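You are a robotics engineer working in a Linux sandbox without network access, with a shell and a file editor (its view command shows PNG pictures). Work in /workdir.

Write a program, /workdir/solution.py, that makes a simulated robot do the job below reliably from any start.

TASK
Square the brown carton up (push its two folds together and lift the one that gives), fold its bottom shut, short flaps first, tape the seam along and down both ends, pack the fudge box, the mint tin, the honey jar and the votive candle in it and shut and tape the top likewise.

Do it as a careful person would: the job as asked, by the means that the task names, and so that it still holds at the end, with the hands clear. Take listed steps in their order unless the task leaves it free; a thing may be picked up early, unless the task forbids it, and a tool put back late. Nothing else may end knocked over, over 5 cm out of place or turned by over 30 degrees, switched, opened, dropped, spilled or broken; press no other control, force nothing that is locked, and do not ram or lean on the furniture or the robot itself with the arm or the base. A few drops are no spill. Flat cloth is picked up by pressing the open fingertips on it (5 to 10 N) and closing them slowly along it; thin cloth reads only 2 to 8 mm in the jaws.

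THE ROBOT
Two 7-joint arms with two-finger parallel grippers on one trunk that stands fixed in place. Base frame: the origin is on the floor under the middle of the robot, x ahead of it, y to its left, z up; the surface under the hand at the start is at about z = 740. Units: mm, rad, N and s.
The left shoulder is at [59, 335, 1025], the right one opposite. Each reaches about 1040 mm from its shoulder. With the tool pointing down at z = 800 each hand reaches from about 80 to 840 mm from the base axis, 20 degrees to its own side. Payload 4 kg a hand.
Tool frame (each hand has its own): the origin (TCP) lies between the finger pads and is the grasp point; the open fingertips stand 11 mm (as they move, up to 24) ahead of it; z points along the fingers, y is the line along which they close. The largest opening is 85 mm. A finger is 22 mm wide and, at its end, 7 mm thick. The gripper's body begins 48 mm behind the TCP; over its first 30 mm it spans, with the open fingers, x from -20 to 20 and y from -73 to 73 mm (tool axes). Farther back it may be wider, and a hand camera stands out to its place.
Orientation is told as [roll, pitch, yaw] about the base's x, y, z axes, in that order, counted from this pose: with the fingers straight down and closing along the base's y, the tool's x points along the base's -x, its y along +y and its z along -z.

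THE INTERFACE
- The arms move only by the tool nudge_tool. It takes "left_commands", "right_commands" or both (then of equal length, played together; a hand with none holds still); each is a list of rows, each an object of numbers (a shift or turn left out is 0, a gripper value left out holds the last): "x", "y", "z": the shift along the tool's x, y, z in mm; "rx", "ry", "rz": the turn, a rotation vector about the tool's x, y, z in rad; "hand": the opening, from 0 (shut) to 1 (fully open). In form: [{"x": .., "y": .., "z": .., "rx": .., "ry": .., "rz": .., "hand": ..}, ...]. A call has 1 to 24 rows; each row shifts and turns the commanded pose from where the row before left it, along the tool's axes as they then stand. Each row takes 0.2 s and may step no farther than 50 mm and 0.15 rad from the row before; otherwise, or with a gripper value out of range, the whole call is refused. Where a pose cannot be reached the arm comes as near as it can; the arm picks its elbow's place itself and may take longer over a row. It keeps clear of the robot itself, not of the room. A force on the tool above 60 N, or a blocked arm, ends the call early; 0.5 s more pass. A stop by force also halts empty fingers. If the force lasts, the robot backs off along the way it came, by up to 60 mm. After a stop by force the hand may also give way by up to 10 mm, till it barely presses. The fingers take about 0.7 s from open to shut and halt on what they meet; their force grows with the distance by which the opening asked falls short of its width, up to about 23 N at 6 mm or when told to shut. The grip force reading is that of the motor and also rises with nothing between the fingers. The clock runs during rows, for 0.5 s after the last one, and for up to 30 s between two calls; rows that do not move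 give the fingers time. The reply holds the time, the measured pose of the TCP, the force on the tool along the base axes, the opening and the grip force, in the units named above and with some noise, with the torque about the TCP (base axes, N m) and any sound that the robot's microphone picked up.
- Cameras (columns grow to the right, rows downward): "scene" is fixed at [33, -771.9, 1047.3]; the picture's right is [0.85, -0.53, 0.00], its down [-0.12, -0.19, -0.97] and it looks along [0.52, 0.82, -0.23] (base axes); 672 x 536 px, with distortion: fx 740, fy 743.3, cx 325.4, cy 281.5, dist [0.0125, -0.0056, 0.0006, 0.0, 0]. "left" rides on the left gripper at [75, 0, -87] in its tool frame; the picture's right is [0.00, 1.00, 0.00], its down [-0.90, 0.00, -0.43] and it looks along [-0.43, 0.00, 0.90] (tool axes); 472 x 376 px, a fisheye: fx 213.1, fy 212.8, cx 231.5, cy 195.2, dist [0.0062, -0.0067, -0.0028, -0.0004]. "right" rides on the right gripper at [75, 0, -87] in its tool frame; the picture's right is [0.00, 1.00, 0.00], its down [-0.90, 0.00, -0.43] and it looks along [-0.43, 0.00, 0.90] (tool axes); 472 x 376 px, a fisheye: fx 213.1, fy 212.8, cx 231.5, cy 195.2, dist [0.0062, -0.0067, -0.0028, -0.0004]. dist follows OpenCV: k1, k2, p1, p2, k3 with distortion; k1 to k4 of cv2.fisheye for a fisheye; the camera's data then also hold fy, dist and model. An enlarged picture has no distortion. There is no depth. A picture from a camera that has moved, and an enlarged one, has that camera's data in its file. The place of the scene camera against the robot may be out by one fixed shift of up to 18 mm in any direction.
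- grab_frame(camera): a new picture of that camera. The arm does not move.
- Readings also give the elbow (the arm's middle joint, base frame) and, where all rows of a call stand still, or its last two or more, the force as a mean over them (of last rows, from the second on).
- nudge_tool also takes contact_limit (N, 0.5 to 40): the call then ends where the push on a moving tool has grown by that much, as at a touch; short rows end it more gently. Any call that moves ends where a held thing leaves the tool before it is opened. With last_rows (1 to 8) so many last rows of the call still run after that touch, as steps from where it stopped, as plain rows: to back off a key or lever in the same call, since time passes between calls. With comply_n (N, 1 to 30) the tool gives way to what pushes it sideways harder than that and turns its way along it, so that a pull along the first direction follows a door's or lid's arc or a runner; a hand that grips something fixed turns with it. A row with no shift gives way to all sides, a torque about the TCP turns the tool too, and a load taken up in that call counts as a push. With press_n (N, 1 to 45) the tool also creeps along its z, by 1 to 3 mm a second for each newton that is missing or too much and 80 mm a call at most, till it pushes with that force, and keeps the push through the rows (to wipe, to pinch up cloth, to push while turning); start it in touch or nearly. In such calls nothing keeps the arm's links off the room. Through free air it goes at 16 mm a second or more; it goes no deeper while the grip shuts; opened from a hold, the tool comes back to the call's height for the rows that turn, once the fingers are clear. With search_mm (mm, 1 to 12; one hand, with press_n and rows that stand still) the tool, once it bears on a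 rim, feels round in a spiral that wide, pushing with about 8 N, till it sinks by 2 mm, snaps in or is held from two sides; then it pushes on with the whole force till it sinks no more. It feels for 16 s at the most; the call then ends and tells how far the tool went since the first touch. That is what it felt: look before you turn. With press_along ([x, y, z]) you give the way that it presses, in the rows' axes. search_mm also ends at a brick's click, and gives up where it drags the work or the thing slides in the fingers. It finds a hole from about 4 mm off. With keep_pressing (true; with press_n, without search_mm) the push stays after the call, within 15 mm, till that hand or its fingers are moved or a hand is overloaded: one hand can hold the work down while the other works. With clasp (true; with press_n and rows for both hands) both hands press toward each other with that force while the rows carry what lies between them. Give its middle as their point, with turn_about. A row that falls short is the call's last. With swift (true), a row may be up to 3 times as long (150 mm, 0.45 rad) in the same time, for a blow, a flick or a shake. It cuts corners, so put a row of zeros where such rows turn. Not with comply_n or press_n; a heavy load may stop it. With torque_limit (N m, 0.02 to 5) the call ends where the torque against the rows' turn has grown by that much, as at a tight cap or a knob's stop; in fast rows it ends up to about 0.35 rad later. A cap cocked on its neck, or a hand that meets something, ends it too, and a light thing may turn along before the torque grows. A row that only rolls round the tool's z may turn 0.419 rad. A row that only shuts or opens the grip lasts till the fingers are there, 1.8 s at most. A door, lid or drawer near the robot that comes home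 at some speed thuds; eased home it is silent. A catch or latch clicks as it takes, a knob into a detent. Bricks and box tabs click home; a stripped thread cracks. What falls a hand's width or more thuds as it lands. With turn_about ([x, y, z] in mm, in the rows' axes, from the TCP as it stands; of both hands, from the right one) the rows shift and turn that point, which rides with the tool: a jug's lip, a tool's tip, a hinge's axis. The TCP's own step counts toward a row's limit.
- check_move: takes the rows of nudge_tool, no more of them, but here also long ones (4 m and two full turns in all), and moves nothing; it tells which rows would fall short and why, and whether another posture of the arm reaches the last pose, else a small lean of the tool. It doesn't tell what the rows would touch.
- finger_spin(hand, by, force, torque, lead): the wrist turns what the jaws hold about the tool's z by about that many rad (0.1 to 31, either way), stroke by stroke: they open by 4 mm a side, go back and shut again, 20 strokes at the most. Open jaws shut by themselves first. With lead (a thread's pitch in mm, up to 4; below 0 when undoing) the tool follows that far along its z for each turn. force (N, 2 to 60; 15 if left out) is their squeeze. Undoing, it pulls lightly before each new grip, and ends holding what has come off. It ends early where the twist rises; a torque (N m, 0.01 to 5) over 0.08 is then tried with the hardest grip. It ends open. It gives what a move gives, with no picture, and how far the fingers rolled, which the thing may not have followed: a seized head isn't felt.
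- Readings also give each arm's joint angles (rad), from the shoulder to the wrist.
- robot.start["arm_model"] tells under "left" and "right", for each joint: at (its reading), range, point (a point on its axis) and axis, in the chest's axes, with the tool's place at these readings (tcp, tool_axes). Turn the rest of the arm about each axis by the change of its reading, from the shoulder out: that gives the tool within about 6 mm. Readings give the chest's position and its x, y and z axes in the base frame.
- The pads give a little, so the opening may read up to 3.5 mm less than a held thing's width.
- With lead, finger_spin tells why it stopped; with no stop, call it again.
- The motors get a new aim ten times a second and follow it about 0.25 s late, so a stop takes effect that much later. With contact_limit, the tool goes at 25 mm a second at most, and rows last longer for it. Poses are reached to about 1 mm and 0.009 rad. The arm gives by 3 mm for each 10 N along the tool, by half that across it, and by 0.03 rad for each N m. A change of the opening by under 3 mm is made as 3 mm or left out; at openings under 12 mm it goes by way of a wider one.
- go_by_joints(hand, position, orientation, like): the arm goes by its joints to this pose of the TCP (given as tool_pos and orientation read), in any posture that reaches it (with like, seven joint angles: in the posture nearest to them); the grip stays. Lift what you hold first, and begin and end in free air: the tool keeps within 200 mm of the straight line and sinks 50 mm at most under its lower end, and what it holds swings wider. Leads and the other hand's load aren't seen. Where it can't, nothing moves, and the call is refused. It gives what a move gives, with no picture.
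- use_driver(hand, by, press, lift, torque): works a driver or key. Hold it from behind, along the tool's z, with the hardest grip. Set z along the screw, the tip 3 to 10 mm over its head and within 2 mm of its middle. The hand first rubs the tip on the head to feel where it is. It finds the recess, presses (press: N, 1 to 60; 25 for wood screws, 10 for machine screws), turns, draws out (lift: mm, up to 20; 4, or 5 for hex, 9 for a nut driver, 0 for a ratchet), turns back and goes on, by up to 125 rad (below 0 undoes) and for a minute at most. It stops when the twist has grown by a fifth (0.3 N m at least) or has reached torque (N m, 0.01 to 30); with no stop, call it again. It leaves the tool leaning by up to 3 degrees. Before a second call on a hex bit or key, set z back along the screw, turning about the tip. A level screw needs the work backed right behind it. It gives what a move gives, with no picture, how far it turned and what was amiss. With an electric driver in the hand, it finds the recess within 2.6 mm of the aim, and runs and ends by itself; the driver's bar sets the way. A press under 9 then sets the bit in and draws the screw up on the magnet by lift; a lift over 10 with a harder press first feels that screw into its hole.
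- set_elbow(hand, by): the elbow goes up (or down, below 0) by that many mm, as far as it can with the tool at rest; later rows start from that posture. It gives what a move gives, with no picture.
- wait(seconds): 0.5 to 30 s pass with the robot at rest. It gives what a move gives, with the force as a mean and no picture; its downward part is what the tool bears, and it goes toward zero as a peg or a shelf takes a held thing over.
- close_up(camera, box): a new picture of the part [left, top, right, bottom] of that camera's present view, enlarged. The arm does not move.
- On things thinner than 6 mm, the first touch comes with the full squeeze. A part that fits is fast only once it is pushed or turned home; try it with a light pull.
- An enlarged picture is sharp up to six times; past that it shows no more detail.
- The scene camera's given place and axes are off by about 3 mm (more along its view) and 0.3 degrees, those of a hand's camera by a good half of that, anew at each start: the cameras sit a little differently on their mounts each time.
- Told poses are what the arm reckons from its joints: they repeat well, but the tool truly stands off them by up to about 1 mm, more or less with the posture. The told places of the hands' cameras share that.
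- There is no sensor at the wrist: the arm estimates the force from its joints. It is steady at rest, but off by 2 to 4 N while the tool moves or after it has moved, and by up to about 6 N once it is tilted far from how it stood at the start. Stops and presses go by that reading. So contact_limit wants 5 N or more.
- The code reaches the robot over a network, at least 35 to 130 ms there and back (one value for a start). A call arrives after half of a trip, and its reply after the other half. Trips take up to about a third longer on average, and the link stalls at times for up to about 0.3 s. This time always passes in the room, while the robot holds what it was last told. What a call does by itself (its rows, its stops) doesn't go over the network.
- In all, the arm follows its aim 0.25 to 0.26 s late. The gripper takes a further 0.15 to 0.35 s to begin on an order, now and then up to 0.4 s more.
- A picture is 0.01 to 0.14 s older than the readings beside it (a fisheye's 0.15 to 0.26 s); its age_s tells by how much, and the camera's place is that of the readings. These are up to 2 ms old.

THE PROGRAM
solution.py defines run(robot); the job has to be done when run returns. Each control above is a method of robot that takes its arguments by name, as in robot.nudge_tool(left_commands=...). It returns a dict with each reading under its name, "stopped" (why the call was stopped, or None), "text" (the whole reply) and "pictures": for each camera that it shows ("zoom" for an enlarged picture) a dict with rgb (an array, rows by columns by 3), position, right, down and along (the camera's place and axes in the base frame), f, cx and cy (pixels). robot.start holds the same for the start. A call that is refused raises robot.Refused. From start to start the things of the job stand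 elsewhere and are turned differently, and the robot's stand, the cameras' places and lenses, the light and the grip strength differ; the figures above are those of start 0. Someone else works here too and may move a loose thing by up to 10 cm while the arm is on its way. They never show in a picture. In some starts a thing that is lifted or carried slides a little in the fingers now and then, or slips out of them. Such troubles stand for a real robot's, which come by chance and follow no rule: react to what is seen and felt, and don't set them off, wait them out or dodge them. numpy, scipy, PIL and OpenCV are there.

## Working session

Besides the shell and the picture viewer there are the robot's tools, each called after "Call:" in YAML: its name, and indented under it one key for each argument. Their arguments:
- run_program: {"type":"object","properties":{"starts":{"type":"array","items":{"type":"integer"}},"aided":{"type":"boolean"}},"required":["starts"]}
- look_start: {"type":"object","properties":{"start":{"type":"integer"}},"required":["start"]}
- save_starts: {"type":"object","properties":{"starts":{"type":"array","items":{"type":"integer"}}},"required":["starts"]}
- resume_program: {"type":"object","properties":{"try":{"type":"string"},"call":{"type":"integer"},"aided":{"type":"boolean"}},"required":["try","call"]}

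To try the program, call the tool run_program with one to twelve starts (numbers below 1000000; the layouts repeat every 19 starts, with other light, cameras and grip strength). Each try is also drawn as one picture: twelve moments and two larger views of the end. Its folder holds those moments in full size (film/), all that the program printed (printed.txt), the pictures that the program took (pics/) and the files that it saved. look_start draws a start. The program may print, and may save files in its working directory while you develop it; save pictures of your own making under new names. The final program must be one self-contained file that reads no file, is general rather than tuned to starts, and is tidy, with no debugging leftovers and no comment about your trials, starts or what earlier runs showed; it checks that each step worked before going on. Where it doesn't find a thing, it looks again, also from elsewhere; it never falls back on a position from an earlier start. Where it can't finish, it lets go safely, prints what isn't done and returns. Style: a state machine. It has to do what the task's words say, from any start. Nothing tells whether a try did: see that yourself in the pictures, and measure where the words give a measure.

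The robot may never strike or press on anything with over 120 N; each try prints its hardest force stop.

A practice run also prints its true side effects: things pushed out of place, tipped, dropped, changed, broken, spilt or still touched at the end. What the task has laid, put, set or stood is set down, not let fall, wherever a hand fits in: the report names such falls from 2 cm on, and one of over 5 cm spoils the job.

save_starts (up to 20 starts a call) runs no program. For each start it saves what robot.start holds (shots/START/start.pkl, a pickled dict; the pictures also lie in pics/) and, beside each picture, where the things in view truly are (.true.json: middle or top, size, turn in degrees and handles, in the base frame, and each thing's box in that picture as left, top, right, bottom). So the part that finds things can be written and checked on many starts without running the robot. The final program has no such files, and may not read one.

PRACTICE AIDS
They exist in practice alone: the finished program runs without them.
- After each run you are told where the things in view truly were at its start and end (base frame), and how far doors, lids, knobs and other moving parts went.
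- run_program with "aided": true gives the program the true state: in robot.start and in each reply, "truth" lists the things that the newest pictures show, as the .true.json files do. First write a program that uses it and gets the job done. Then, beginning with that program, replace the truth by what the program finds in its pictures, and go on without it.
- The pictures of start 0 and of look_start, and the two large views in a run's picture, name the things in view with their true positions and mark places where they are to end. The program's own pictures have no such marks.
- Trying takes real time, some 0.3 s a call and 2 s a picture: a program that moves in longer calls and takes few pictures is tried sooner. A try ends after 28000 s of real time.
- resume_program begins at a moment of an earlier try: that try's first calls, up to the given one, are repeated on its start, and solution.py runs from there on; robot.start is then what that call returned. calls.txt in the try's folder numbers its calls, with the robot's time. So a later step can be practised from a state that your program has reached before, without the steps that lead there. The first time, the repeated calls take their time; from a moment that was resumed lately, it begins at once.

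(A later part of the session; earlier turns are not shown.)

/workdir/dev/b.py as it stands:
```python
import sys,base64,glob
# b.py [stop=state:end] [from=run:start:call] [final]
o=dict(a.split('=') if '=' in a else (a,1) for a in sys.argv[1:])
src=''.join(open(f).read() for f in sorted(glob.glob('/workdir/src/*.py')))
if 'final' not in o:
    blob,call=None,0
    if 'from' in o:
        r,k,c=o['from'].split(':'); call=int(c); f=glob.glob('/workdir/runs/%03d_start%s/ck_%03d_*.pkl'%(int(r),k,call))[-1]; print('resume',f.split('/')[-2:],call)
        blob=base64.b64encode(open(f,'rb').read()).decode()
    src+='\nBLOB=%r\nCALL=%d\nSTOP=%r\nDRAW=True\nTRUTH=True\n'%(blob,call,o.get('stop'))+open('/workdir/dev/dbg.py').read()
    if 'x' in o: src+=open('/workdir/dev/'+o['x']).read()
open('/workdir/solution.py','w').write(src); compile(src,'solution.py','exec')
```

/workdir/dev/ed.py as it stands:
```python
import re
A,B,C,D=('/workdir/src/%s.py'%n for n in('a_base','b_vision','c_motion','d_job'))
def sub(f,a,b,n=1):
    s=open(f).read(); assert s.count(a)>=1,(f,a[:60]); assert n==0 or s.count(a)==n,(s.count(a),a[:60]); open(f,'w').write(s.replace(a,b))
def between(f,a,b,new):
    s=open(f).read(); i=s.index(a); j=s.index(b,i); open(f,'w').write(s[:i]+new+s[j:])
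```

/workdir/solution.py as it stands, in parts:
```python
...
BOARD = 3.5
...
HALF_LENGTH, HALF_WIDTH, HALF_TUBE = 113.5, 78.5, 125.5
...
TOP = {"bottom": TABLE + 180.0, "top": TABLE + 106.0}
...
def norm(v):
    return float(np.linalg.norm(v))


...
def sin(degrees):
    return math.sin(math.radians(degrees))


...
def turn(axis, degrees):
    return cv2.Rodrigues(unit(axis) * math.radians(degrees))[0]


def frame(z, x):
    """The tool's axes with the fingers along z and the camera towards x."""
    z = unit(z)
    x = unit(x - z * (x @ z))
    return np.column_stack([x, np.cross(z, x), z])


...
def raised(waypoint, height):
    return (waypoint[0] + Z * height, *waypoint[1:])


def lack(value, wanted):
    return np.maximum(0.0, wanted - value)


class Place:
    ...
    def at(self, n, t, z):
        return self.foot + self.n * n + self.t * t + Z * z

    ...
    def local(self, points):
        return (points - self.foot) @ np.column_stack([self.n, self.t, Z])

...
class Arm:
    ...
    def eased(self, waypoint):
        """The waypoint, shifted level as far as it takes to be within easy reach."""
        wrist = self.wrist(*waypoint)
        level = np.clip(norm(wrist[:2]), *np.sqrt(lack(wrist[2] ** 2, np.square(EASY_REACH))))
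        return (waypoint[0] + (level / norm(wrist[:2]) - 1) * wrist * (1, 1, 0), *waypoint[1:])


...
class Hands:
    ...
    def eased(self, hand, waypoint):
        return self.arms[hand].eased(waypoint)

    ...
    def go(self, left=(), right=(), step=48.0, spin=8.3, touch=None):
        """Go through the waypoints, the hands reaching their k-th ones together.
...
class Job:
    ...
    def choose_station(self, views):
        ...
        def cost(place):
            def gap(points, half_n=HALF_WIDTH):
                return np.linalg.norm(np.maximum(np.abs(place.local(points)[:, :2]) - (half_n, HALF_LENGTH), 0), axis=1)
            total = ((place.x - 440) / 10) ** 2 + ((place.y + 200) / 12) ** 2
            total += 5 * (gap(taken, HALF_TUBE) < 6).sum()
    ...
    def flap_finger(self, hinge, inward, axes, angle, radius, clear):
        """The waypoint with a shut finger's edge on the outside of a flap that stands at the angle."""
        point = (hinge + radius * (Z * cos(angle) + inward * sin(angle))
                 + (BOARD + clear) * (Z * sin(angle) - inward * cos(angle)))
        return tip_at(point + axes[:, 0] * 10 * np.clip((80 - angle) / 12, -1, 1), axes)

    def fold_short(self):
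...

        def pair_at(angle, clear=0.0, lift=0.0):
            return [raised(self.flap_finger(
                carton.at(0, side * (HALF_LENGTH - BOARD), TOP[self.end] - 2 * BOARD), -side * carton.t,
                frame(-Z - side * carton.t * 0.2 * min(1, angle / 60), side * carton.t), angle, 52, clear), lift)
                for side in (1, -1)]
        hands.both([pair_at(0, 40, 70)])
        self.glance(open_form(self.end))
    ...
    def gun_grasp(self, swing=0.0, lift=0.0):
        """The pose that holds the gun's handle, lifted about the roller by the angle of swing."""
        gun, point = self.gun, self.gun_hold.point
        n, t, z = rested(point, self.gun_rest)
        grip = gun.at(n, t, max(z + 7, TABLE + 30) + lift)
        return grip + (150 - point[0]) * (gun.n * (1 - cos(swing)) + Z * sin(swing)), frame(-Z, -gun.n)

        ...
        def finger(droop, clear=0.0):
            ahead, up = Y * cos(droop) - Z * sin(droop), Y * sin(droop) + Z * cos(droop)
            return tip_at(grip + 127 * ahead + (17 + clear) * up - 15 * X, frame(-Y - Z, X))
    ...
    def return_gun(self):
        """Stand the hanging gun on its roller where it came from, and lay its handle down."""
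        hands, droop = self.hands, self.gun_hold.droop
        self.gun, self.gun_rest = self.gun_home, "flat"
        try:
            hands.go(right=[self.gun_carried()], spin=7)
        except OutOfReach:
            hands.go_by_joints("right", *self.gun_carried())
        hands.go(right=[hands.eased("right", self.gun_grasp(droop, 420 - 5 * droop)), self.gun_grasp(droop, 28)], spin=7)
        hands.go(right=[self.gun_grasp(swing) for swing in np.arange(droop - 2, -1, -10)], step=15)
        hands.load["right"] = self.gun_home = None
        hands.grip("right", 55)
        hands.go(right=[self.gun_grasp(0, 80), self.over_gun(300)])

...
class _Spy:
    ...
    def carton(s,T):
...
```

View /workdir/runs/071_start76/film.png

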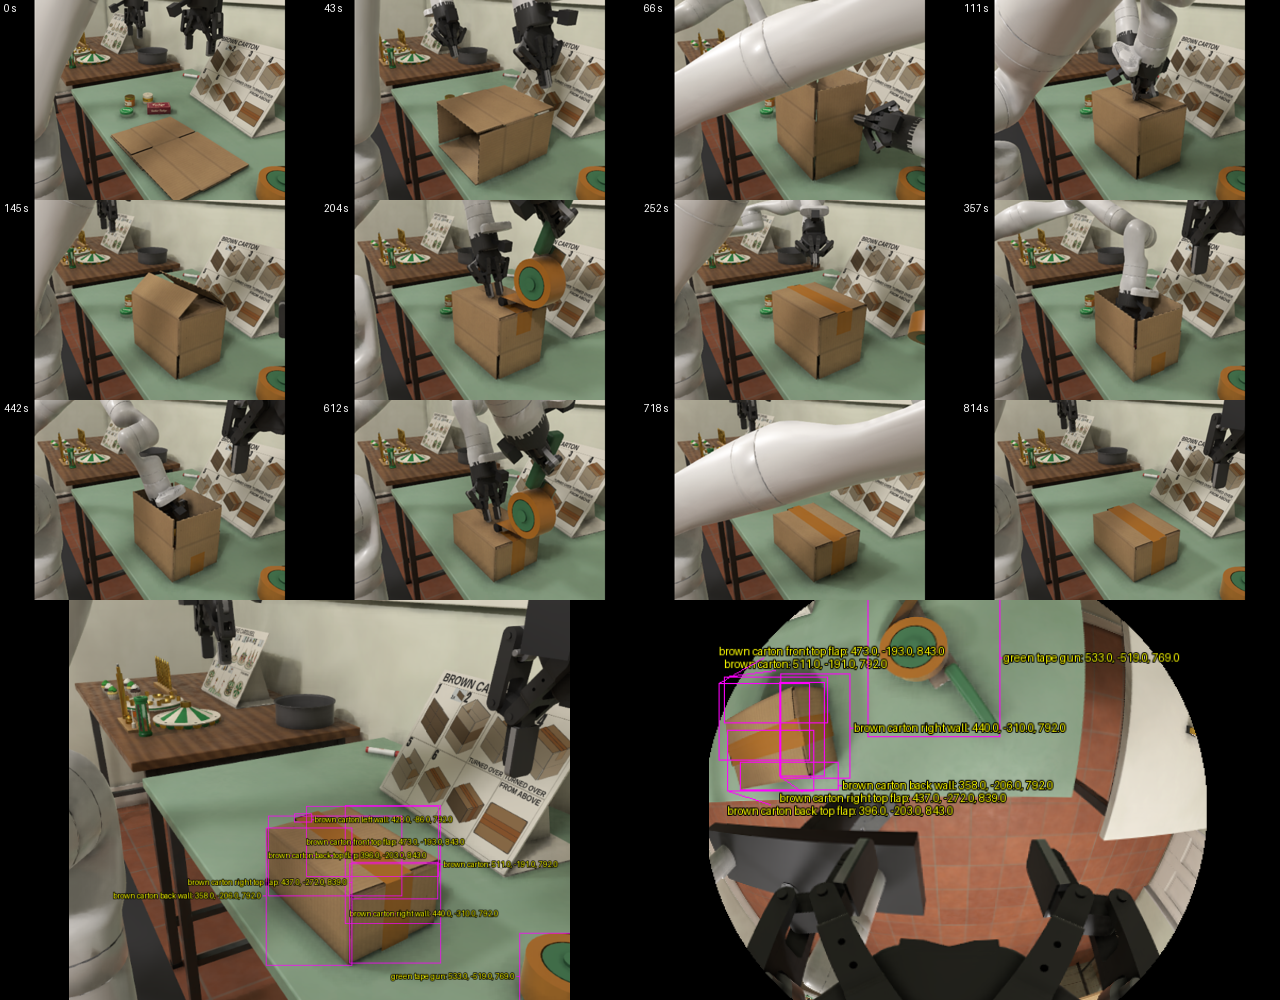

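View /workdir/pics/m.png

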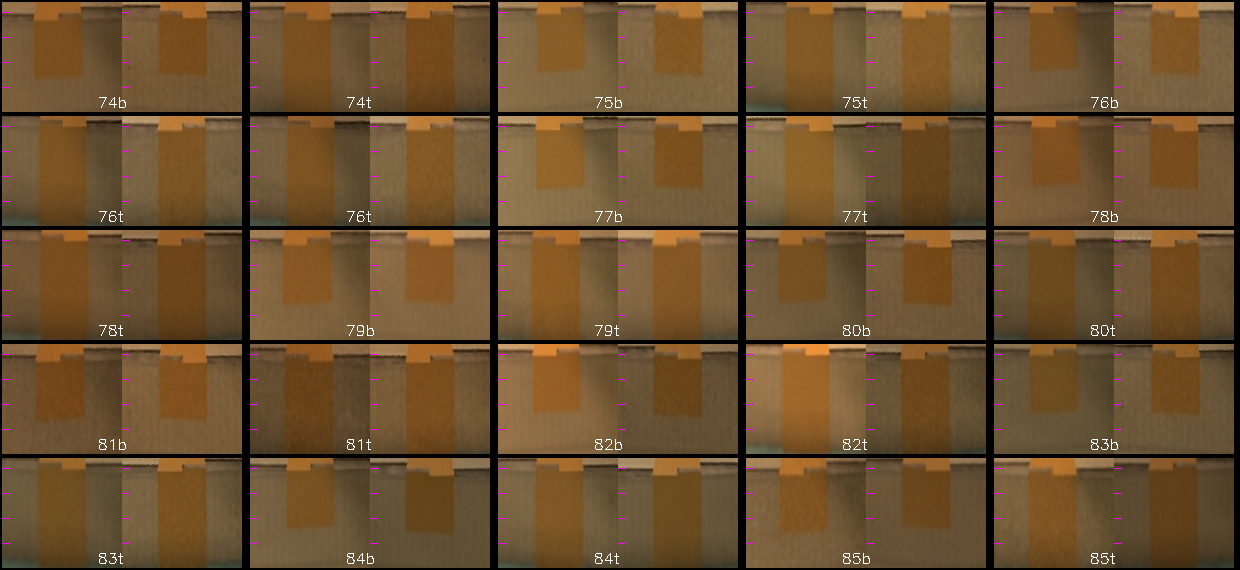

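```bash
cd /workdir; for k in 74 75 76 77 78 79 80 81 82 83 84 85; do echo "== $k"; grep -v "^ " runs/071_start$k/printed.txt | cut -c1-220 | tail -8; done; head -30 runs/071_start76/log.txt | cut -c1-200
```

```text
== 74
The carton is packed and taped.
== 75
The carton is packed and taped.
== 76
tape (top): the tape gun slipped out of the right hand
spot_gun (top): the tape gun does not lie where it did
The carton is packed and taped.
== 77
The carton is packed and taped.
== 78
The carton is packed and taped.
== 79
tape (bottom): the tape gun slipped out of the right hand
pack (top): the mint tin slipped out of the left hand
pack (top): the mint tin has been moved
The carton is packed and taped.
== 80
tape (bottom): the tape gun slipped out of the right hand
tape (bottom): the tape gun slipped out of the right hand
The carton is packed and taped.
== 81
The carton is packed and taped.
== 82
pack (top): the fudge box has been moved
The carton is packed and taped.
== 83
pack (top): the mint tin has been moved
pack (top): the mint tin is not where it was
The carton is packed and taped.
== 84
tape (top): the tape gun slipped out of the right hand
spot_gun (top): the tape gun does not lie where it did
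tape (top): the tape gun slipped out of the right hand
The carton is packed and taped.
== 85
The carton is packed and taped.
STATE survey bottom call 0 carton [ 450. -150.    0.] station None
   fit flat_shape [ 432.4 -151.2    4. ] s0.36 d [ 2.1 29.9  0.1]
   fit flat_shape [ 434.6 -196.4    4.1] s0.98 d [0.2 0.2 0.1]
 #1 t7 overviews:1046  L F[-0 2 -1] e[0 0 0] g85 q[0.2 0.1 -0.2 1.5 0.0 1.5 -0.5] E[101 326 1444] R F[0 -1 -1] e[-0 -0 0] g85 q[-0.0 0.1 -0.3 1.6 0.0 1.5 -0.3] E[81 -337 1445] 
 #3 pic left 
 #4 pic right 
   fit flat_shape [ 437.1 -192.4    3.9] s0.96 d [0.2 0.2 0.1]
   fit gun_shape [ 526.9 -511.1   35.6] s0.75 d [0.3 0.3 0.2]
   fit gun_shape [ 398.  -646.3  216.6] s0.29 d [1.1 0.9 0.6]
   fit gun_shape [ 525.1 -508.4   54.6] s0.48 d [0.3 0.4 0.3]
   fit gun_shape [ 378.2 -622.5  215. ] s0.48 d [0.6 0.8 0.2]
   fit gun_shape [ 524.4 -504.6   51.3] s0.30 d [0.6 0.7 0.3]
   fit gun_shape [ 393.3 -631.7  213.3] s0.33 d [0.8 1.1 0.7]
   fit gun_shape [ 522.1 -501.    51.7] s0.61 d [0.5 0.4 0.3]
   fit gun_shape [ 377.2 -609.3  201.6] s0.32 d [0.9 1.2 0.7]
   fit handle_shape [ 527.7 -507.5   36.6] s0.89 d [1.  0.8 0.5]
   fit good_shape [534.8  70.7 -25.3] s1.00 d [0.4 0.3 0.5]
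   fit good_shape [409.4 102.8   1.3] s0.95 d [ 0.5  0.4 10. ]
   fit good_shape [458.8 185.2   0.5] s1.00 d [ 0.4  0.4 10.9]
   fit good_shape [539.  175.5  -1.6] s1.00 d [ 0.5  0.3 10.8]
STATE square_up bottom call 4 carton [ 437.1 -192.4    3.9] station [ 440. -200.    0.]
 #5 t16 square_up:1195  L F[2 2 -1] e[0 -0 -1] g0 q[0.7 0.6 0.0 1.7 -0.1 0.8 -2.3] E[245 183 1373] R F[-3 1 1] e[1 0 0] g0 q[-0.2 0.5 -0.0 2.0 0.0 0.7 -1.3] E[246 -367 1401] 
 #7 pic left 
 #8 pic right 
   fit flat_shape [ 434.8 -191.8    4.3] s0.76 d [0.4 0.2 0.1]
 #9 t19 square_up:1202  L F[1 3 2] e[-0 0 -0] g0 q[0.7 0.7 0.0 1.8 -0.1 0.6 -2.2] E[276 157 1342] R F[0 -1 0] e[-0 0 0] g0 q[-0.2 0.6 0.0 2.0 0.0 0.5 -1.3] E[300 -374 1368] 
 #11 pic left 
 #12 pic right 
   fit flat_shape [ 434.4 -194.1    3.3] s0.74 d [0.6 0.4 0.2]
 #13 t24 square_up:1205  L F[-1 17 -3] e[-1 14 -4] g0 q[0.7 0.7 0.0 1.7 -0.1 0.6 -2.3] E[274 141 1334] R F[0 -19 1] e[2 -12 -0] g0 q[-0.1 0.7 0.0 2.0 -0.0 0.4 -1.4] E[314 -362 1359] 
```

```bash
cd /workdir/dev; cat > e_fin.py <<'EOF'
from ed import *
sub(D,'''        def pair_at(angle, clear=0.0, lift=0.0):
            return [raised(self.flap_finger(
                carton.at(side * (HALF_WIDTH - BOARD), side * 16, TOP[self.end] - BOARD), -side * carton.n,
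                frame(turn(carton.t, side * 10 * min(1, angle / 45)) @ turn(carton.n, -side * 30) @ -Z, side * carton.n),
                angle, 56, clear), lift + BOARD * sin(angle)) for side in (1, -1)]
''','''        def finger(side, angle, clear):
            hinge = carton.at(side * (HALF_WIDTH - BOARD), side * 16, TOP[self.end] - BOARD)
            down = turn(carton.t, side * 10 * min(1, angle / 45)) @ turn(carton.n, -side * 30) @ -Z
            return self.flap_finger(hinge, -side * carton.n, frame(down, side * carton.n), angle, 56, clear)

        def pair_at(angle, clear=0.0, lift=0.0):
            return [raised(finger(side, angle, clear), lift + BOARD * sin(angle)) for side in (1, -1)]
''')
sub(D,'''        def pair_at(angle, clear=0.0, lift=0.0):
            return [raised(self.flap_finger(
                carton.at(0, side * (HALF_LENGTH - BOARD), TOP[self.end] - 2 * BOARD), -side * carton.t,
                frame(-Z - side * carton.t * 0.2 * min(1, angle / 60), side * carton.t), angle, 52, clear), lift)
                for side in (1, -1)]
''','''        def finger(side, angle, clear):
            hinge = carton.at(0, side * (HALF_LENGTH - BOARD), TOP[self.end] - 2 * BOARD)
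            down = -Z - side * carton.t * 0.2 * min(1, angle / 60)
            return self.flap_finger(hinge, -side * carton.t, frame(down, side * carton.t), angle, 52, clear)

        def pair_at(angle, clear=0.0, lift=0.0):
            return [raised(finger(side, angle, clear), lift) for side in (1, -1)]
''')
sub(D,'''        hands.go(right=[hands.eased("right", self.gun_grasp(droop, 420 - 5 * droop)), self.gun_grasp(droop, 28)], spin=7)
''','''        high = hands.eased("right", self.gun_grasp(droop, 420 - 5 * droop))
        hands.go(right=[high, self.gun_grasp(droop, 28)], spin=7)
''')
sub(D,'''                return np.linalg.norm(np.maximum(np.abs(place.local(points)[:, :2]) - (half_n, HALF_LENGTH), 0), axis=1)
''','''                return np.linalg.norm(lack((half_n, HALF_LENGTH), np.abs(place.local(points)[:, :2])), axis=1)
''')
EOF
python3 e_fin.py; awk 'length>119 {print FILENAME":"FNR": "length}' ../src/*.py; python3 b.py; (OMP_NUM_THREADS=1 timeout 500 python3 fake.py 0 4 2>&1 | tail -12); python3 b.py final; wc ../solution.py; grep -n "open(\|pickle\|truth\|BLOB" ../solution.py
```

```text
0/0 st(440 -200) arms=136@t:lay_tape:1594 llim=4@t:tip_gun:1486 lj6=11@b:square_up:1211 rlim=0@b:stand_up:1275 rj6=19@t:lay_tape:1589 ['joints r b fold_long', 'joints r b check_tape', 'joints r t check_tape'] []
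4/0 st(390 -160) arms=113@t:lay_tape:1597 llim=0@b:squeeze:1227 lj6=7@b:square_up:1211 rlim=0@b:stand_up:1275 rj6=22@t:pack:1793 ['joints l b reassess', 'joints r b check_tape', 'joints r t fold_long', 'joints r t check_tape'] []
 1810 10224 87528 ../solution.py
1301:    def check_open(self):
```

Call:
run_program:
  starts: [86,87,88,89,90,91,92,93,94,95,96,97]

```text
start 86: the program ran to its end; ended at 819 s after 429 calls; force stops 0; side effects: none; picture: runs/072_start86/film.png
truly, at the start (base frame, mm): brown carton middle [494.0, -64.0, 742.0], turned -96.0 degrees; fudge box middle [672.0, 163.0, 755.0], turned -94.0 degrees; brown carton inside top [450.0, -59.0, 818.0], turned -96.0 degrees; mint tin middle [508.0, 191.0, 752.0], turned 98.0 degrees; honey jar middle [660.0, 296.0, 761.0], turned 48.0 degrees; votive candle middle [502.0, 307.0, 759.0], turned 74.0 degrees; brown carton back wall middle [478.0, -213.0, 751.0], turned to 178.0 degrees (shut 90.0, open 0.0); brown carton back top flap middle [566.0, -223.0, 751.0], turned to 0.0 degrees (shut 90.0, open 0.0); brown carton back bottom flap middle [390.0, -204.0, 751.0], turned to 0.0 degrees (shut 90.0, open 0.0); brown carton front top flap middle [582.0, -74.0, 742.0], turned to 0.0 degrees (shut 90.0, open 0.0); brown carton right bottom flap middle [390.0, -239.0, 744.0], turned to -0.0 degrees (shut 90.0, open 0.0); brown carton left wall middle [498.0, -29.0, 748.0], turned to 2.0 degrees (shut 90.0, open 0.0); brown carton left top flap middle [582.0, -38.0, 748.0], turned to 0.0 degrees (shut 90.0, open 0.0); brown carton front bottom flap middle [406.0, -55.0, 742.0], turned to 0.0 degrees (shut 90.0, open 0.0); brown carton left bottom flap middle [413.0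, -20.0, 748.0], turned to 0.0 degrees (shut 90.0, open 0.0); green tape gun middle [573.0, -412.0, 769.0], turned -6.0 degrees
truly, at the end (base frame, mm): brown carton middle [519.0, -181.0, 792.0], turned -88.0 degrees; brown carton right top flap middle [443.0, -261.0, 839.0], turned to 90.7 degrees (shut 90.0, open 0.0); brown carton right wall middle [446.0, -299.0, 792.0], turned to 87.5 degrees (shut 90.0, open 0.0); brown carton left top flap middle [441.0, -113.0, 838.0], turned to 91.8 degrees (shut 90.0, open 0.0); brown carton left wall middle [438.0, -75.0, 792.0], turned to 87.5 degrees (shut 90.0, open 0.0); green tape gun middle [573.0, -416.0, 769.0], turned -6.0 degrees; brown carton back top flap middle [404.0, -191.0, 843.0], turned to 90.2 degrees (shut 90.0, open 0.0); brown carton front top flap middle [481.0, -182.0, 843.0], turned to 90.3 degrees (shut 90.0, open 0.0); brown carton back wall middle [366.0, -193.0, 792.0], turned to 92.5 degrees (shut 90.0, open 0.0)
truly, parts that move: brown carton back wall turns from 90 (shut) to 0 (open) degrees: 178 at the start, 45 to 178 on the way, 92.5 at the end; brown carton back top flap turns from 90 (shut) to 0 (open) degrees: 0 at the start, 0 to 90.4 on the way, 90.2 at the end; brown carton back bottom flap turns from 90 (shut) to 0 (open) degrees: 0 at the start, 0 to 90.4 on the way, 90 at the end; brown carton front top flap turns from 90 (shut) to 0 (open) degrees: 0 at the start, 0 to 90.4 on the way, 90.3 at the end; brown carton right bottom flap turns from 90 (shut) to 0 (open) degrees: -0 at the start, -0 to 152.3 on the way, 89.7 at the end; brown carton left wall turns from 90 (shut) to 0 (open) degrees: 2 at the start, 2 to 135 on the way, 87.5 at the end; brown carton left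 top flap turns from 90 (shut) to 0 (open) degrees: 0 at the start, 0 to 152.4 on the way, 91.8 at the end; brown carton front bottom flap turns from 90 (shut) to 0 (open) degrees: 0 at the start, 0 to 90.3 on the way, 90 at the end
tape (bottom): the tape gun slipped out of the right hand
spot_gun (bottom): the tape gun does not lie where it did
tape (top): the tape gun slipped out of the right hand
The carton is packed and taped.

start 87: the program ran to its end; ended at 734 s after 375 calls; force stops 0; side effects: none; picture: runs/072_start87/film.png
truly, at the start (base frame, mm): brown carton middle [345.0, -185.0, 742.0], turned -77.0 degrees; fudge box middle [286.0, 29.0, 755.0], turned -17.0 degrees; brown carton inside top [302.0, -195.0, 818.0], turned -77.0 degrees; mint tin middle [517.0, 77.0, 752.0], turned -99.0 degrees; honey jar middle [345.0, 124.0, 761.0], turned -25.0 degrees; votive candle middle [482.0, -32.0, 759.0], turned -95.0 degrees; green tape gun middle [391.0, -519.0, 769.0], turned -16.0 degrees; brown carton right wall middle [388.0, -365.0, 744.0], turned to 2.0 degrees (shut 90.0, open 0.0); brown carton back top flap middle [466.0, -310.0, 751.0], turned to 0.0 degrees (shut 90.0, open 0.0); brown carton back wall middle [380.0, -331.0, 751.0], turned to 178.0 degrees (shut 90.0, open 0.0); brown carton right bottom flap middle [305.0, -384.0, 744.0], turned to -0.0 degrees (shut 90.0, open 0.0); brown carton back bottom flap middle [293.0, -351.0, 751.0], turned to 0.0 degrees (shut 90.0, open 0.0); brown carton left top flap middle [420.0, -131.0, 748.0], turned to 0.0 degrees (shut 90.0, open 0.0); leaflet middle [720.0, -260.0, 873.0], turned -90.0 degrees; brown carton front top flap middle [431.0, -164.0,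 742.0], turned to 0.0 degrees (shut 90.0, open 0.0); brown carton left wall middle [337.0, -151.0, 748.0], turned to 2.0 degrees (shut 90.0, open 0.0)
truly, at the end (base frame, mm): brown carton middle [527.0, -224.0, 792.0], turned -89.0 degrees; green tape gun middle [398.0, -516.0, 769.0], turned -16.0 degrees; brown carton right top flap middle [450.0, -302.0, 839.0], turned to 90.7 degrees (shut 90.0, open 0.0); brown carton left top flap middle [450.0, -155.0, 838.0], turned to 91.6 degrees (shut 90.0, open 0.0); brown carton right wall middle [452.0, -340.0, 792.0], turned to 87.5 degrees (shut 90.0, open 0.0); brown carton left wall middle [448.0, -117.0, 792.0], turned to 87.5 degrees (shut 90.0, open 0.0); brown carton back top flap middle [411.0, -233.0, 843.0], turned to 90.2 degrees (shut 90.0, open 0.0); brown carton front top flap middle [489.0, -225.0, 843.0], turned to 90.3 degrees (shut 90.0, open 0.0); brown carton back wall middle [373.0, -233.0, 792.0], turned to 92.5 degrees (shut 90.0, open 0.0)
truly, parts that move: brown carton right wall turns from 90 (shut) to 0 (open) degrees: 2 at the start, 2 to 135 on the way, 87.5 at the end; brown carton back top flap turns from 90 (shut) to 0 (open) degrees: 0 at the start, 0 to 90.4 on the way, 90.2 at the end; brown carton back wall turns from 90 (shut) to 0 (open) degrees: 178 at the start, 45 to 178 on the way, 92.5 at the end; brown carton right bottom flap turns from 90 (shut) to 0 (open) degrees: -0 at the start, -0 to 151.6 on the way, 89.7 at the end; brown carton back bottom flap turns from 90 (shut) to 0 (open) degrees: 0 at the start, 0 to 90.3 on the way, 90 at the end; brown carton left top flap turns from 90 (shut) to 0 (open) degrees: 0 at the start, 0 to 152.3 on the way, 91.6 at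 the end; brown carton front top flap turns from 90 (shut) to 0 (open) degrees: 0 at the start, -1 to 90.4 on the way, 90.3 at the end; brown carton left wall turns from 90 (shut) to 0 (open) degrees: 2 at the start, 2 to 135 on the way, 87.5 at the end
The carton is packed and taped.

start 88: the program ran to its end; ended at 704 s after 371 calls; force stops 0; side effects: none; picture: runs/072_start88/film.png
truly, at the start (base frame, mm): brown carton middle [538.0, -158.0, 742.0], turned -90.0 degrees; fudge box middle [675.0, 30.0, 755.0], turned -12.0 degrees; brown carton inside top [493.0, -158.0, 818.0], turned -90.0 degrees; mint tin middle [417.0, 68.0, 752.0], turned -161.0 degrees; honey jar middle [363.0, -56.0, 761.0], turned 69.0 degrees; votive candle middle [446.0, 232.0, 759.0], turned -146.0 degrees; brown carton back bottom flap middle [448.0, -308.0, 751.0], turned to 0.0 degrees (shut 90.0, open 0.0); brown carton right bottom flap middle [452.0, -343.0, 744.0], turned to -0.0 degrees (shut 90.0, open 0.0); brown carton back wall middle [537.0, -308.0, 751.0], turned to 178.0 degrees (shut 90.0, open 0.0); brown carton left wall middle [538.0, -123.0, 748.0], turned to 2.0 degrees (shut 90.0, open 0.0); brown carton left bottom flap middle [453.0, -123.0, 748.0], turned to 0.0 degrees (shut 90.0, open 0.0); brown carton left top flap middle [623.0, -124.0, 748.0], turned to 0.0 degrees (shut 90.0, open 0.0); brown carton front bottom flap middle [449.0, -158.0, 742.0], turned to 0.0 degrees (shut 90.0, open 0.0); brown carton back top flap middle [626.0, -309.0, 751.0], turned to 0.0 degrees (shut 90.0, open 0.0); green tape gun middle [513.0, -517.0, 769.0], turned 8.0 degrees; brown carton front top flap middle [627.0, -159.0,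 742.0], turned to 0.0 degrees (shut 90.0, open 0.0)
truly, at the end (base frame, mm): brown carton middle [528.0, -256.0, 792.0], turned -91.0 degrees; green tape gun middle [516.0, -516.0, 769.0], turned 9.0 degrees; brown carton right top flap middle [449.0, -332.0, 839.0], turned to 90.6 degrees (shut 90.0, open 0.0); brown carton left top flap middle [453.0, -185.0, 838.0], turned to 92.4 degrees (shut 90.0, open 0.0); brown carton right wall middle [450.0, -370.0, 792.0], turned to 87.5 degrees (shut 90.0, open 0.0); brown carton left wall middle [452.0, -147.0, 792.0], turned to 87.5 degrees (shut 90.0, open 0.0); brown carton back top flap middle [412.0, -261.0, 843.0], turned to 90.2 degrees (shut 90.0, open 0.0); brown carton front top flap middle [490.0, -256.0, 843.0], turned to 90.4 degrees (shut 90.0, open 0.0)
truly, parts that move: brown carton back bottom flap turns from 90 (shut) to 0 (open) degrees: 0 at the start, 0 to 90.4 on the way, 90 at the end; brown carton right bottom flap turns from 90 (shut) to 0 (open) degrees: -0 at the start, -0 to 153.8 on the way, 89.7 at the end; brown carton back wall turns from 90 (shut) to 0 (open) degrees: 178 at the start, 45 to 178 on the way, 92.5 at the end; brown carton left wall turns from 90 (shut) to 0 (open) degrees: 2 at the start, 2 to 135 on the way, 87.5 at the end; brown carton left bottom flap turns from 90 (shut) to 0 (open) degrees: 0 at the start, 0 to 151.9 on the way, 89.7 at the end; brown carton left top flap turns from 90 (shut) to 0 (open) degrees: 0 at the start, 0 to 153.6 on the way, 92.4 at the end; brown carton front bottom flap turns from 90 (shut) to 0 (open) degrees: 0 at the start, 0 to 90.4 on the way, 90 at the end; brown carton back top flap turns from 90 (shut) to 0 (open) degrees: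 0 at the start, 0 to 90.4 on the way, 90.2 at the end
The carton is packed and taped.

start 89: the program ran to its end; ended at 707 s after 370 calls; force stops 0; side effects: none; picture: runs/072_start89/film.png
truly, at the start (base frame, mm): brown carton middle [344.0, -186.0, 742.0], turned -71.0 degrees; fudge box middle [607.0, 204.0, 755.0], turned -28.0 degrees; brown carton inside top [301.0, -200.0, 818.0], turned -71.0 degrees; mint tin middle [345.0, 160.0, 752.0], turned -91.0 degrees; honey jar middle [438.0, 36.0, 761.0], turned -8.0 degrees; votive candle middle [536.0, -82.0, 759.0], turned 161.0 degrees; brown carton back top flap middle [476.0, -299.0, 751.0], turned to 0.0 degrees (shut 90.0, open 0.0); brown carton right top flap middle [483.0, -334.0, 744.0], turned to -0.0 degrees (shut 90.0, open 0.0); brown carton back wall middle [392.0, -328.0, 751.0], turned to 178.0 degrees (shut 90.0, open 0.0); brown carton right wall middle [403.0, -361.0, 744.0], turned to 2.0 degrees (shut 90.0, open 0.0); green tape gun middle [430.0, -526.0, 769.0], turned 24.0 degrees; brown carton back bottom flap middle [307.0, -356.0, 751.0], turned to 0.0 degrees (shut 90.0, open 0.0); brown carton right bottom flap middle [322.0, -388.0, 744.0], turned to -0.0 degrees (shut 90.0, open 0.0); brown carton front top flap middle [428.0, -157.0, 742.0], turned to 0.0 degrees (shut 90.0, open 0.0); brown carton left top flap middle [413.0, -125.0, 748.0], turned to 0.0 degrees (shut 90.0, open 0.0); brown carton left wall middle [332.0, -152.0, 748.0], turned to 2.0 degrees (shut 90.0, open 0.0)
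truly, at the end (base frame, mm): brown carton middle [498.0, -264.0, 792.0], turned -90.0 degrees; green tape gun middle [437.0, -529.0, 769.0], turned 23.0 degrees; brown carton right top flap middle [420.0, -341.0, 839.0], turned to 90.6 degrees (shut 90.0, open 0.0); brown carton right wall middle [422.0, -380.0, 792.0], turned to 87.4 degrees (shut 90.0, open 0.0); brown carton left top flap middle [423.0, -194.0, 838.0], turned to 92.4 degrees (shut 90.0, open 0.0); brown carton left wall middle [421.0, -156.0, 792.0], turned to 87.4 degrees (shut 90.0, open 0.0); brown carton back top flap middle [383.0, -271.0, 843.0], turned to 90.2 degrees (shut 90.0, open 0.0); brown carton front top flap middle [460.0, -264.0, 843.0], turned to 90.4 degrees (shut 90.0, open 0.0); brown carton back wall middle [345.0, -271.0, 792.0], turned to 92.6 degrees (shut 90.0, open 0.0)
truly, parts that move: brown carton back top flap turns from 90 (shut) to 0 (open) degrees: 0 at the start, 0 to 90.3 on the way, 90.2 at the end; brown carton right top flap turns from 90 (shut) to 0 (open) degrees: -0 at the start, -0 to 150.5 on the way, 90.6 at the end; brown carton back wall turns from 90 (shut) to 0 (open) degrees: 178 at the start, 45 to 178 on the way, 92.6 at the end; brown carton right wall turns from 90 (shut) to 0 (open) degrees: 2 at the start, 2 to 135 on the way, 87.4 at the end; brown carton back bottom flap turns from 90 (shut) to 0 (open) degrees: 0 at the start, 0 to 90.3 on the way, 90 at the end; brown carton right bottom flap turns from 90 (shut) to 0 (open) degrees: -0 at the start, -0 to 150.5 on the way, 89.7 at the end; brown carton front top flap turns from 90 (shut) to 0 (open) degrees: 0 at the start, -1.2 to 90.4 on the way, 90.4 at the end; brown carton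 left top flap turns from 90 (shut) to 0 (open) degrees: 0 at the start, 0 to 153.6 on the way, 92.4 at the end
The carton is packed and taped.

start 90: the program ran to its end; ended at 710 s after 386 calls; force stops 0; side effects: none; picture: runs/072_start90/film.png
truly, at the start (base frame, mm): brown carton middle [324.0, -93.0, 742.0], turned -72.0 degrees; fudge box middle [590.0, 67.0, 755.0], turned 159.0 degrees; brown carton inside top [281.0, -107.0, 818.0], turned -72.0 degrees; mint tin middle [319.0, 152.0, 752.0], turned 27.0 degrees; honey jar middle [421.0, 113.0, 761.0], turned -176.0 degrees; votive candle middle [372.0, 280.0, 759.0], turned -97.0 degrees; leaflet middle [670.0, -221.0, 873.0], turned -87.0 degrees; brown carton back top flap middle [454.0, -209.0, 751.0], turned to 0.0 degrees (shut 90.0, open 0.0); brown carton right top flap middle [461.0, -243.0, 744.0], turned to -0.0 degrees (shut 90.0, open 0.0); brown carton back wall middle [370.0, -236.0, 751.0], turned to 178.0 degrees (shut 90.0, open 0.0); brown carton right wall middle [381.0, -270.0, 744.0], turned to 2.0 degrees (shut 90.0, open 0.0); brown carton back bottom flap middle [285.0, -263.0, 751.0], turned to 0.0 degrees (shut 90.0, open 0.0); brown carton right bottom flap middle [300.0, -296.0, 744.0], turned to -0.0 degrees (shut 90.0, open 0.0); brown carton left top flap middle [394.0, -34.0, 748.0], turned to 0.0 degrees (shut 90.0, open 0.0); brown carton front top flap middle [408.0, -66.0, 742.0], turned to 0.0 degrees (shut 90.0, open 0.0); brown carton left wall middle [313.0, -60.0, 748.0], turned to 2.0 degrees (shut 90.0, open 0.0)
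truly, at the end (base frame, mm): brown carton middle [471.0, -204.0, 792.0], turned -89.0 degrees; green tape gun middle [419.0, -562.0, 769.0], turned -6.0 degrees; brown carton left top flap middle [395.0, -135.0, 839.0], turned to 90.4 degrees (shut 90.0, open 0.0); brown carton right top flap middle [394.0, -282.0, 839.0], turned to 90.8 degrees (shut 90.0, open 0.0); brown carton left wall middle [393.0, -97.0, 792.0], turned to 87.5 degrees (shut 90.0, open 0.0); brown carton right wall middle [397.0, -320.0, 792.0], turned to 87.5 degrees (shut 90.0, open 0.0); brown carton front top flap middle [433.0, -205.0, 843.0], turned to 90.3 degrees (shut 90.0, open 0.0); brown carton back top flap middle [356.0, -212.0, 843.0], turned to 90.2 degrees (shut 90.0, open 0.0)
truly, parts that move: brown carton back top flap turns from 90 (shut) to 0 (open) degrees: 0 at the start, 0 to 90.4 on the way, 90.2 at the end; brown carton right top flap turns from 90 (shut) to 0 (open) degrees: -0 at the start, -0 to 150.9 on the way, 90.8 at the end; brown carton back wall turns from 90 (shut) to 0 (open) degrees: 178 at the start, 45 to 178 on the way, 92.5 at the end; brown carton right wall turns from 90 (shut) to 0 (open) degrees: 2 at the start, 2 to 135 on the way, 87.5 at the end; brown carton back bottom flap turns from 90 (shut) to 0 (open) degrees: 0 at the start, 0 to 90.4 on the way, 90 at the end; brown carton right bottom flap turns from 90 (shut) to 0 (open) degrees: -0 at the start, -0 to 152.6 on the way, 89.7 at the end; brown carton left top flap turns from 90 (shut) to 0 (open) degrees: 0 at the start, 0 to 149.6 on the way, 90.4 at the end; brown carton front top flap turns from 90 (shut) to 0 (open) degrees: 0 at the start, 0 to 90.3 on the way, 90.3 at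 the end
pack (top): the honey jar has been moved
The carton is packed and taped.

start 91: the program ran to its end; ended at 762 s after 409 calls; force stops 0; side effects: none; picture: runs/072_start91/film.png
truly, at the start (base frame, mm): fudge box middle [581.0, 67.0, 755.0], turned 152.0 degrees; brown carton inside top [441.0, -164.0, 818.0], turned -80.0 degrees; mint tin middle [319.0, 51.0, 752.0], turned -99.0 degrees; honey jar middle [428.0, 45.0, 761.0], turned -162.0 degrees; votive candle middle [312.0, 131.0, 759.0], turned 59.0 degrees; brown carton back bottom flap middle [424.0, -320.0, 751.0], turned to 0.0 degrees (shut 90.0, open 0.0); brown carton back wall middle [512.0, -304.0, 751.0], turned to 178.0 degrees (shut 90.0, open 0.0); brown carton right bottom flap middle [434.0, -354.0, 744.0], turned to -0.0 degrees (shut 90.0, open 0.0); brown carton right wall middle [518.0, -339.0, 744.0], turned to 2.0 degrees (shut 90.0, open 0.0); brown carton back top flap middle [599.0, -288.0, 751.0], turned to 0.0 degrees (shut 90.0, open 0.0); brown carton front bottom flap middle [397.0, -172.0, 742.0], turned to 0.0 degrees (shut 90.0, open 0.0); brown carton right top flap middle [601.0, -323.0, 744.0], turned to -0.0 degrees (shut 90.0, open 0.0); brown carton left bottom flap middle [395.0, -137.0, 748.0], turned to 0.0 degrees (shut 90.0, open 0.0); brown carton left wall middle [478.0, -122.0, 748.0], turned to 2.0 degrees (shut 90.0, open 0.0); brown carton front top flap middle [572.0, -140.0, 742.0], turned to 0.0 degrees (shut 90.0, open 0.0); brown carton left top flap middle [562.0, -107.0, 748.0], turned to 0.0 degrees (shut 90.0, open 0.0)
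truly, at the end (base frame, mm): brown carton middle [526.0, -194.0, 792.0], turned -89.0 degrees; green tape gun middle [429.0, -539.0, 769.0], turned 14.0 degrees; brown carton right top flap middle [450.0, -273.0, 839.0], turned to 90.6 degrees (shut 90.0, open 0.0); brown carton left top flap middle [449.0, -126.0, 838.0], turned to 90.9 degrees (shut 90.0, open 0.0); brown carton right wall middle [452.0, -311.0, 792.0], turned to 87.5 degrees (shut 90.0, open 0.0); brown carton left wall middle [446.0, -88.0, 792.0], turned to 87.5 degrees (shut 90.0, open 0.0); brown carton back top flap middle [411.0, -204.0, 843.0], turned to 90.2 degrees (shut 90.0, open 0.0); brown carton front top flap middle [488.0, -195.0, 843.0], turned to 90.3 degrees (shut 90.0, open 0.0); brown carton back wall middle [372.0, -205.0, 792.0], turned to 92.5 degrees (shut 90.0, open 0.0)
truly, parts that move: brown carton back bottom flap turns from 90 (shut) to 0 (open) degrees: 0 at the start, 0 to 90.4 on the way, 90 at the end; brown carton back wall turns from 90 (shut) to 0 (open) degrees: 178 at the start, 45 to 178 on the way, 92.5 at the end; brown carton right bottom flap turns from 90 (shut) to 0 (open) degrees: -0 at the start, -0 to 152 on the way, 89.7 at the end; brown carton right wall turns from 90 (shut) to 0 (open) degrees: 2 at the start, 2 to 135 on the way, 87.5 at the end; brown carton back top flap turns from 90 (shut) to 0 (open) degrees: 0 at the start, 0 to 90.4 on the way, 90.2 at the end; brown carton front bottom flap turns from 90 (shut) to 0 (open) degrees: 0 at the start, 0 to 90.4 on the way, 90 at the end; brown carton right top flap turns from 90 (shut) to 0 (open) degrees: -0 at the start, -0 to 150.6 on the way, 90.6 at the end; brown carton left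 bottom flap turns from 90 (shut) to 0 (open) degrees: 0 at the start, 0 to 152.8 on the way, 89.7 at the end
tape (bottom): the tape gun slipped out of the right hand
spot_gun (bottom): the tape gun does not lie where it did
The carton is packed and taped.

start 92: the program ran to its end; ended at 884 s after 486 calls; force stops 0; side effects: none; picture: runs/072_start92/film.png
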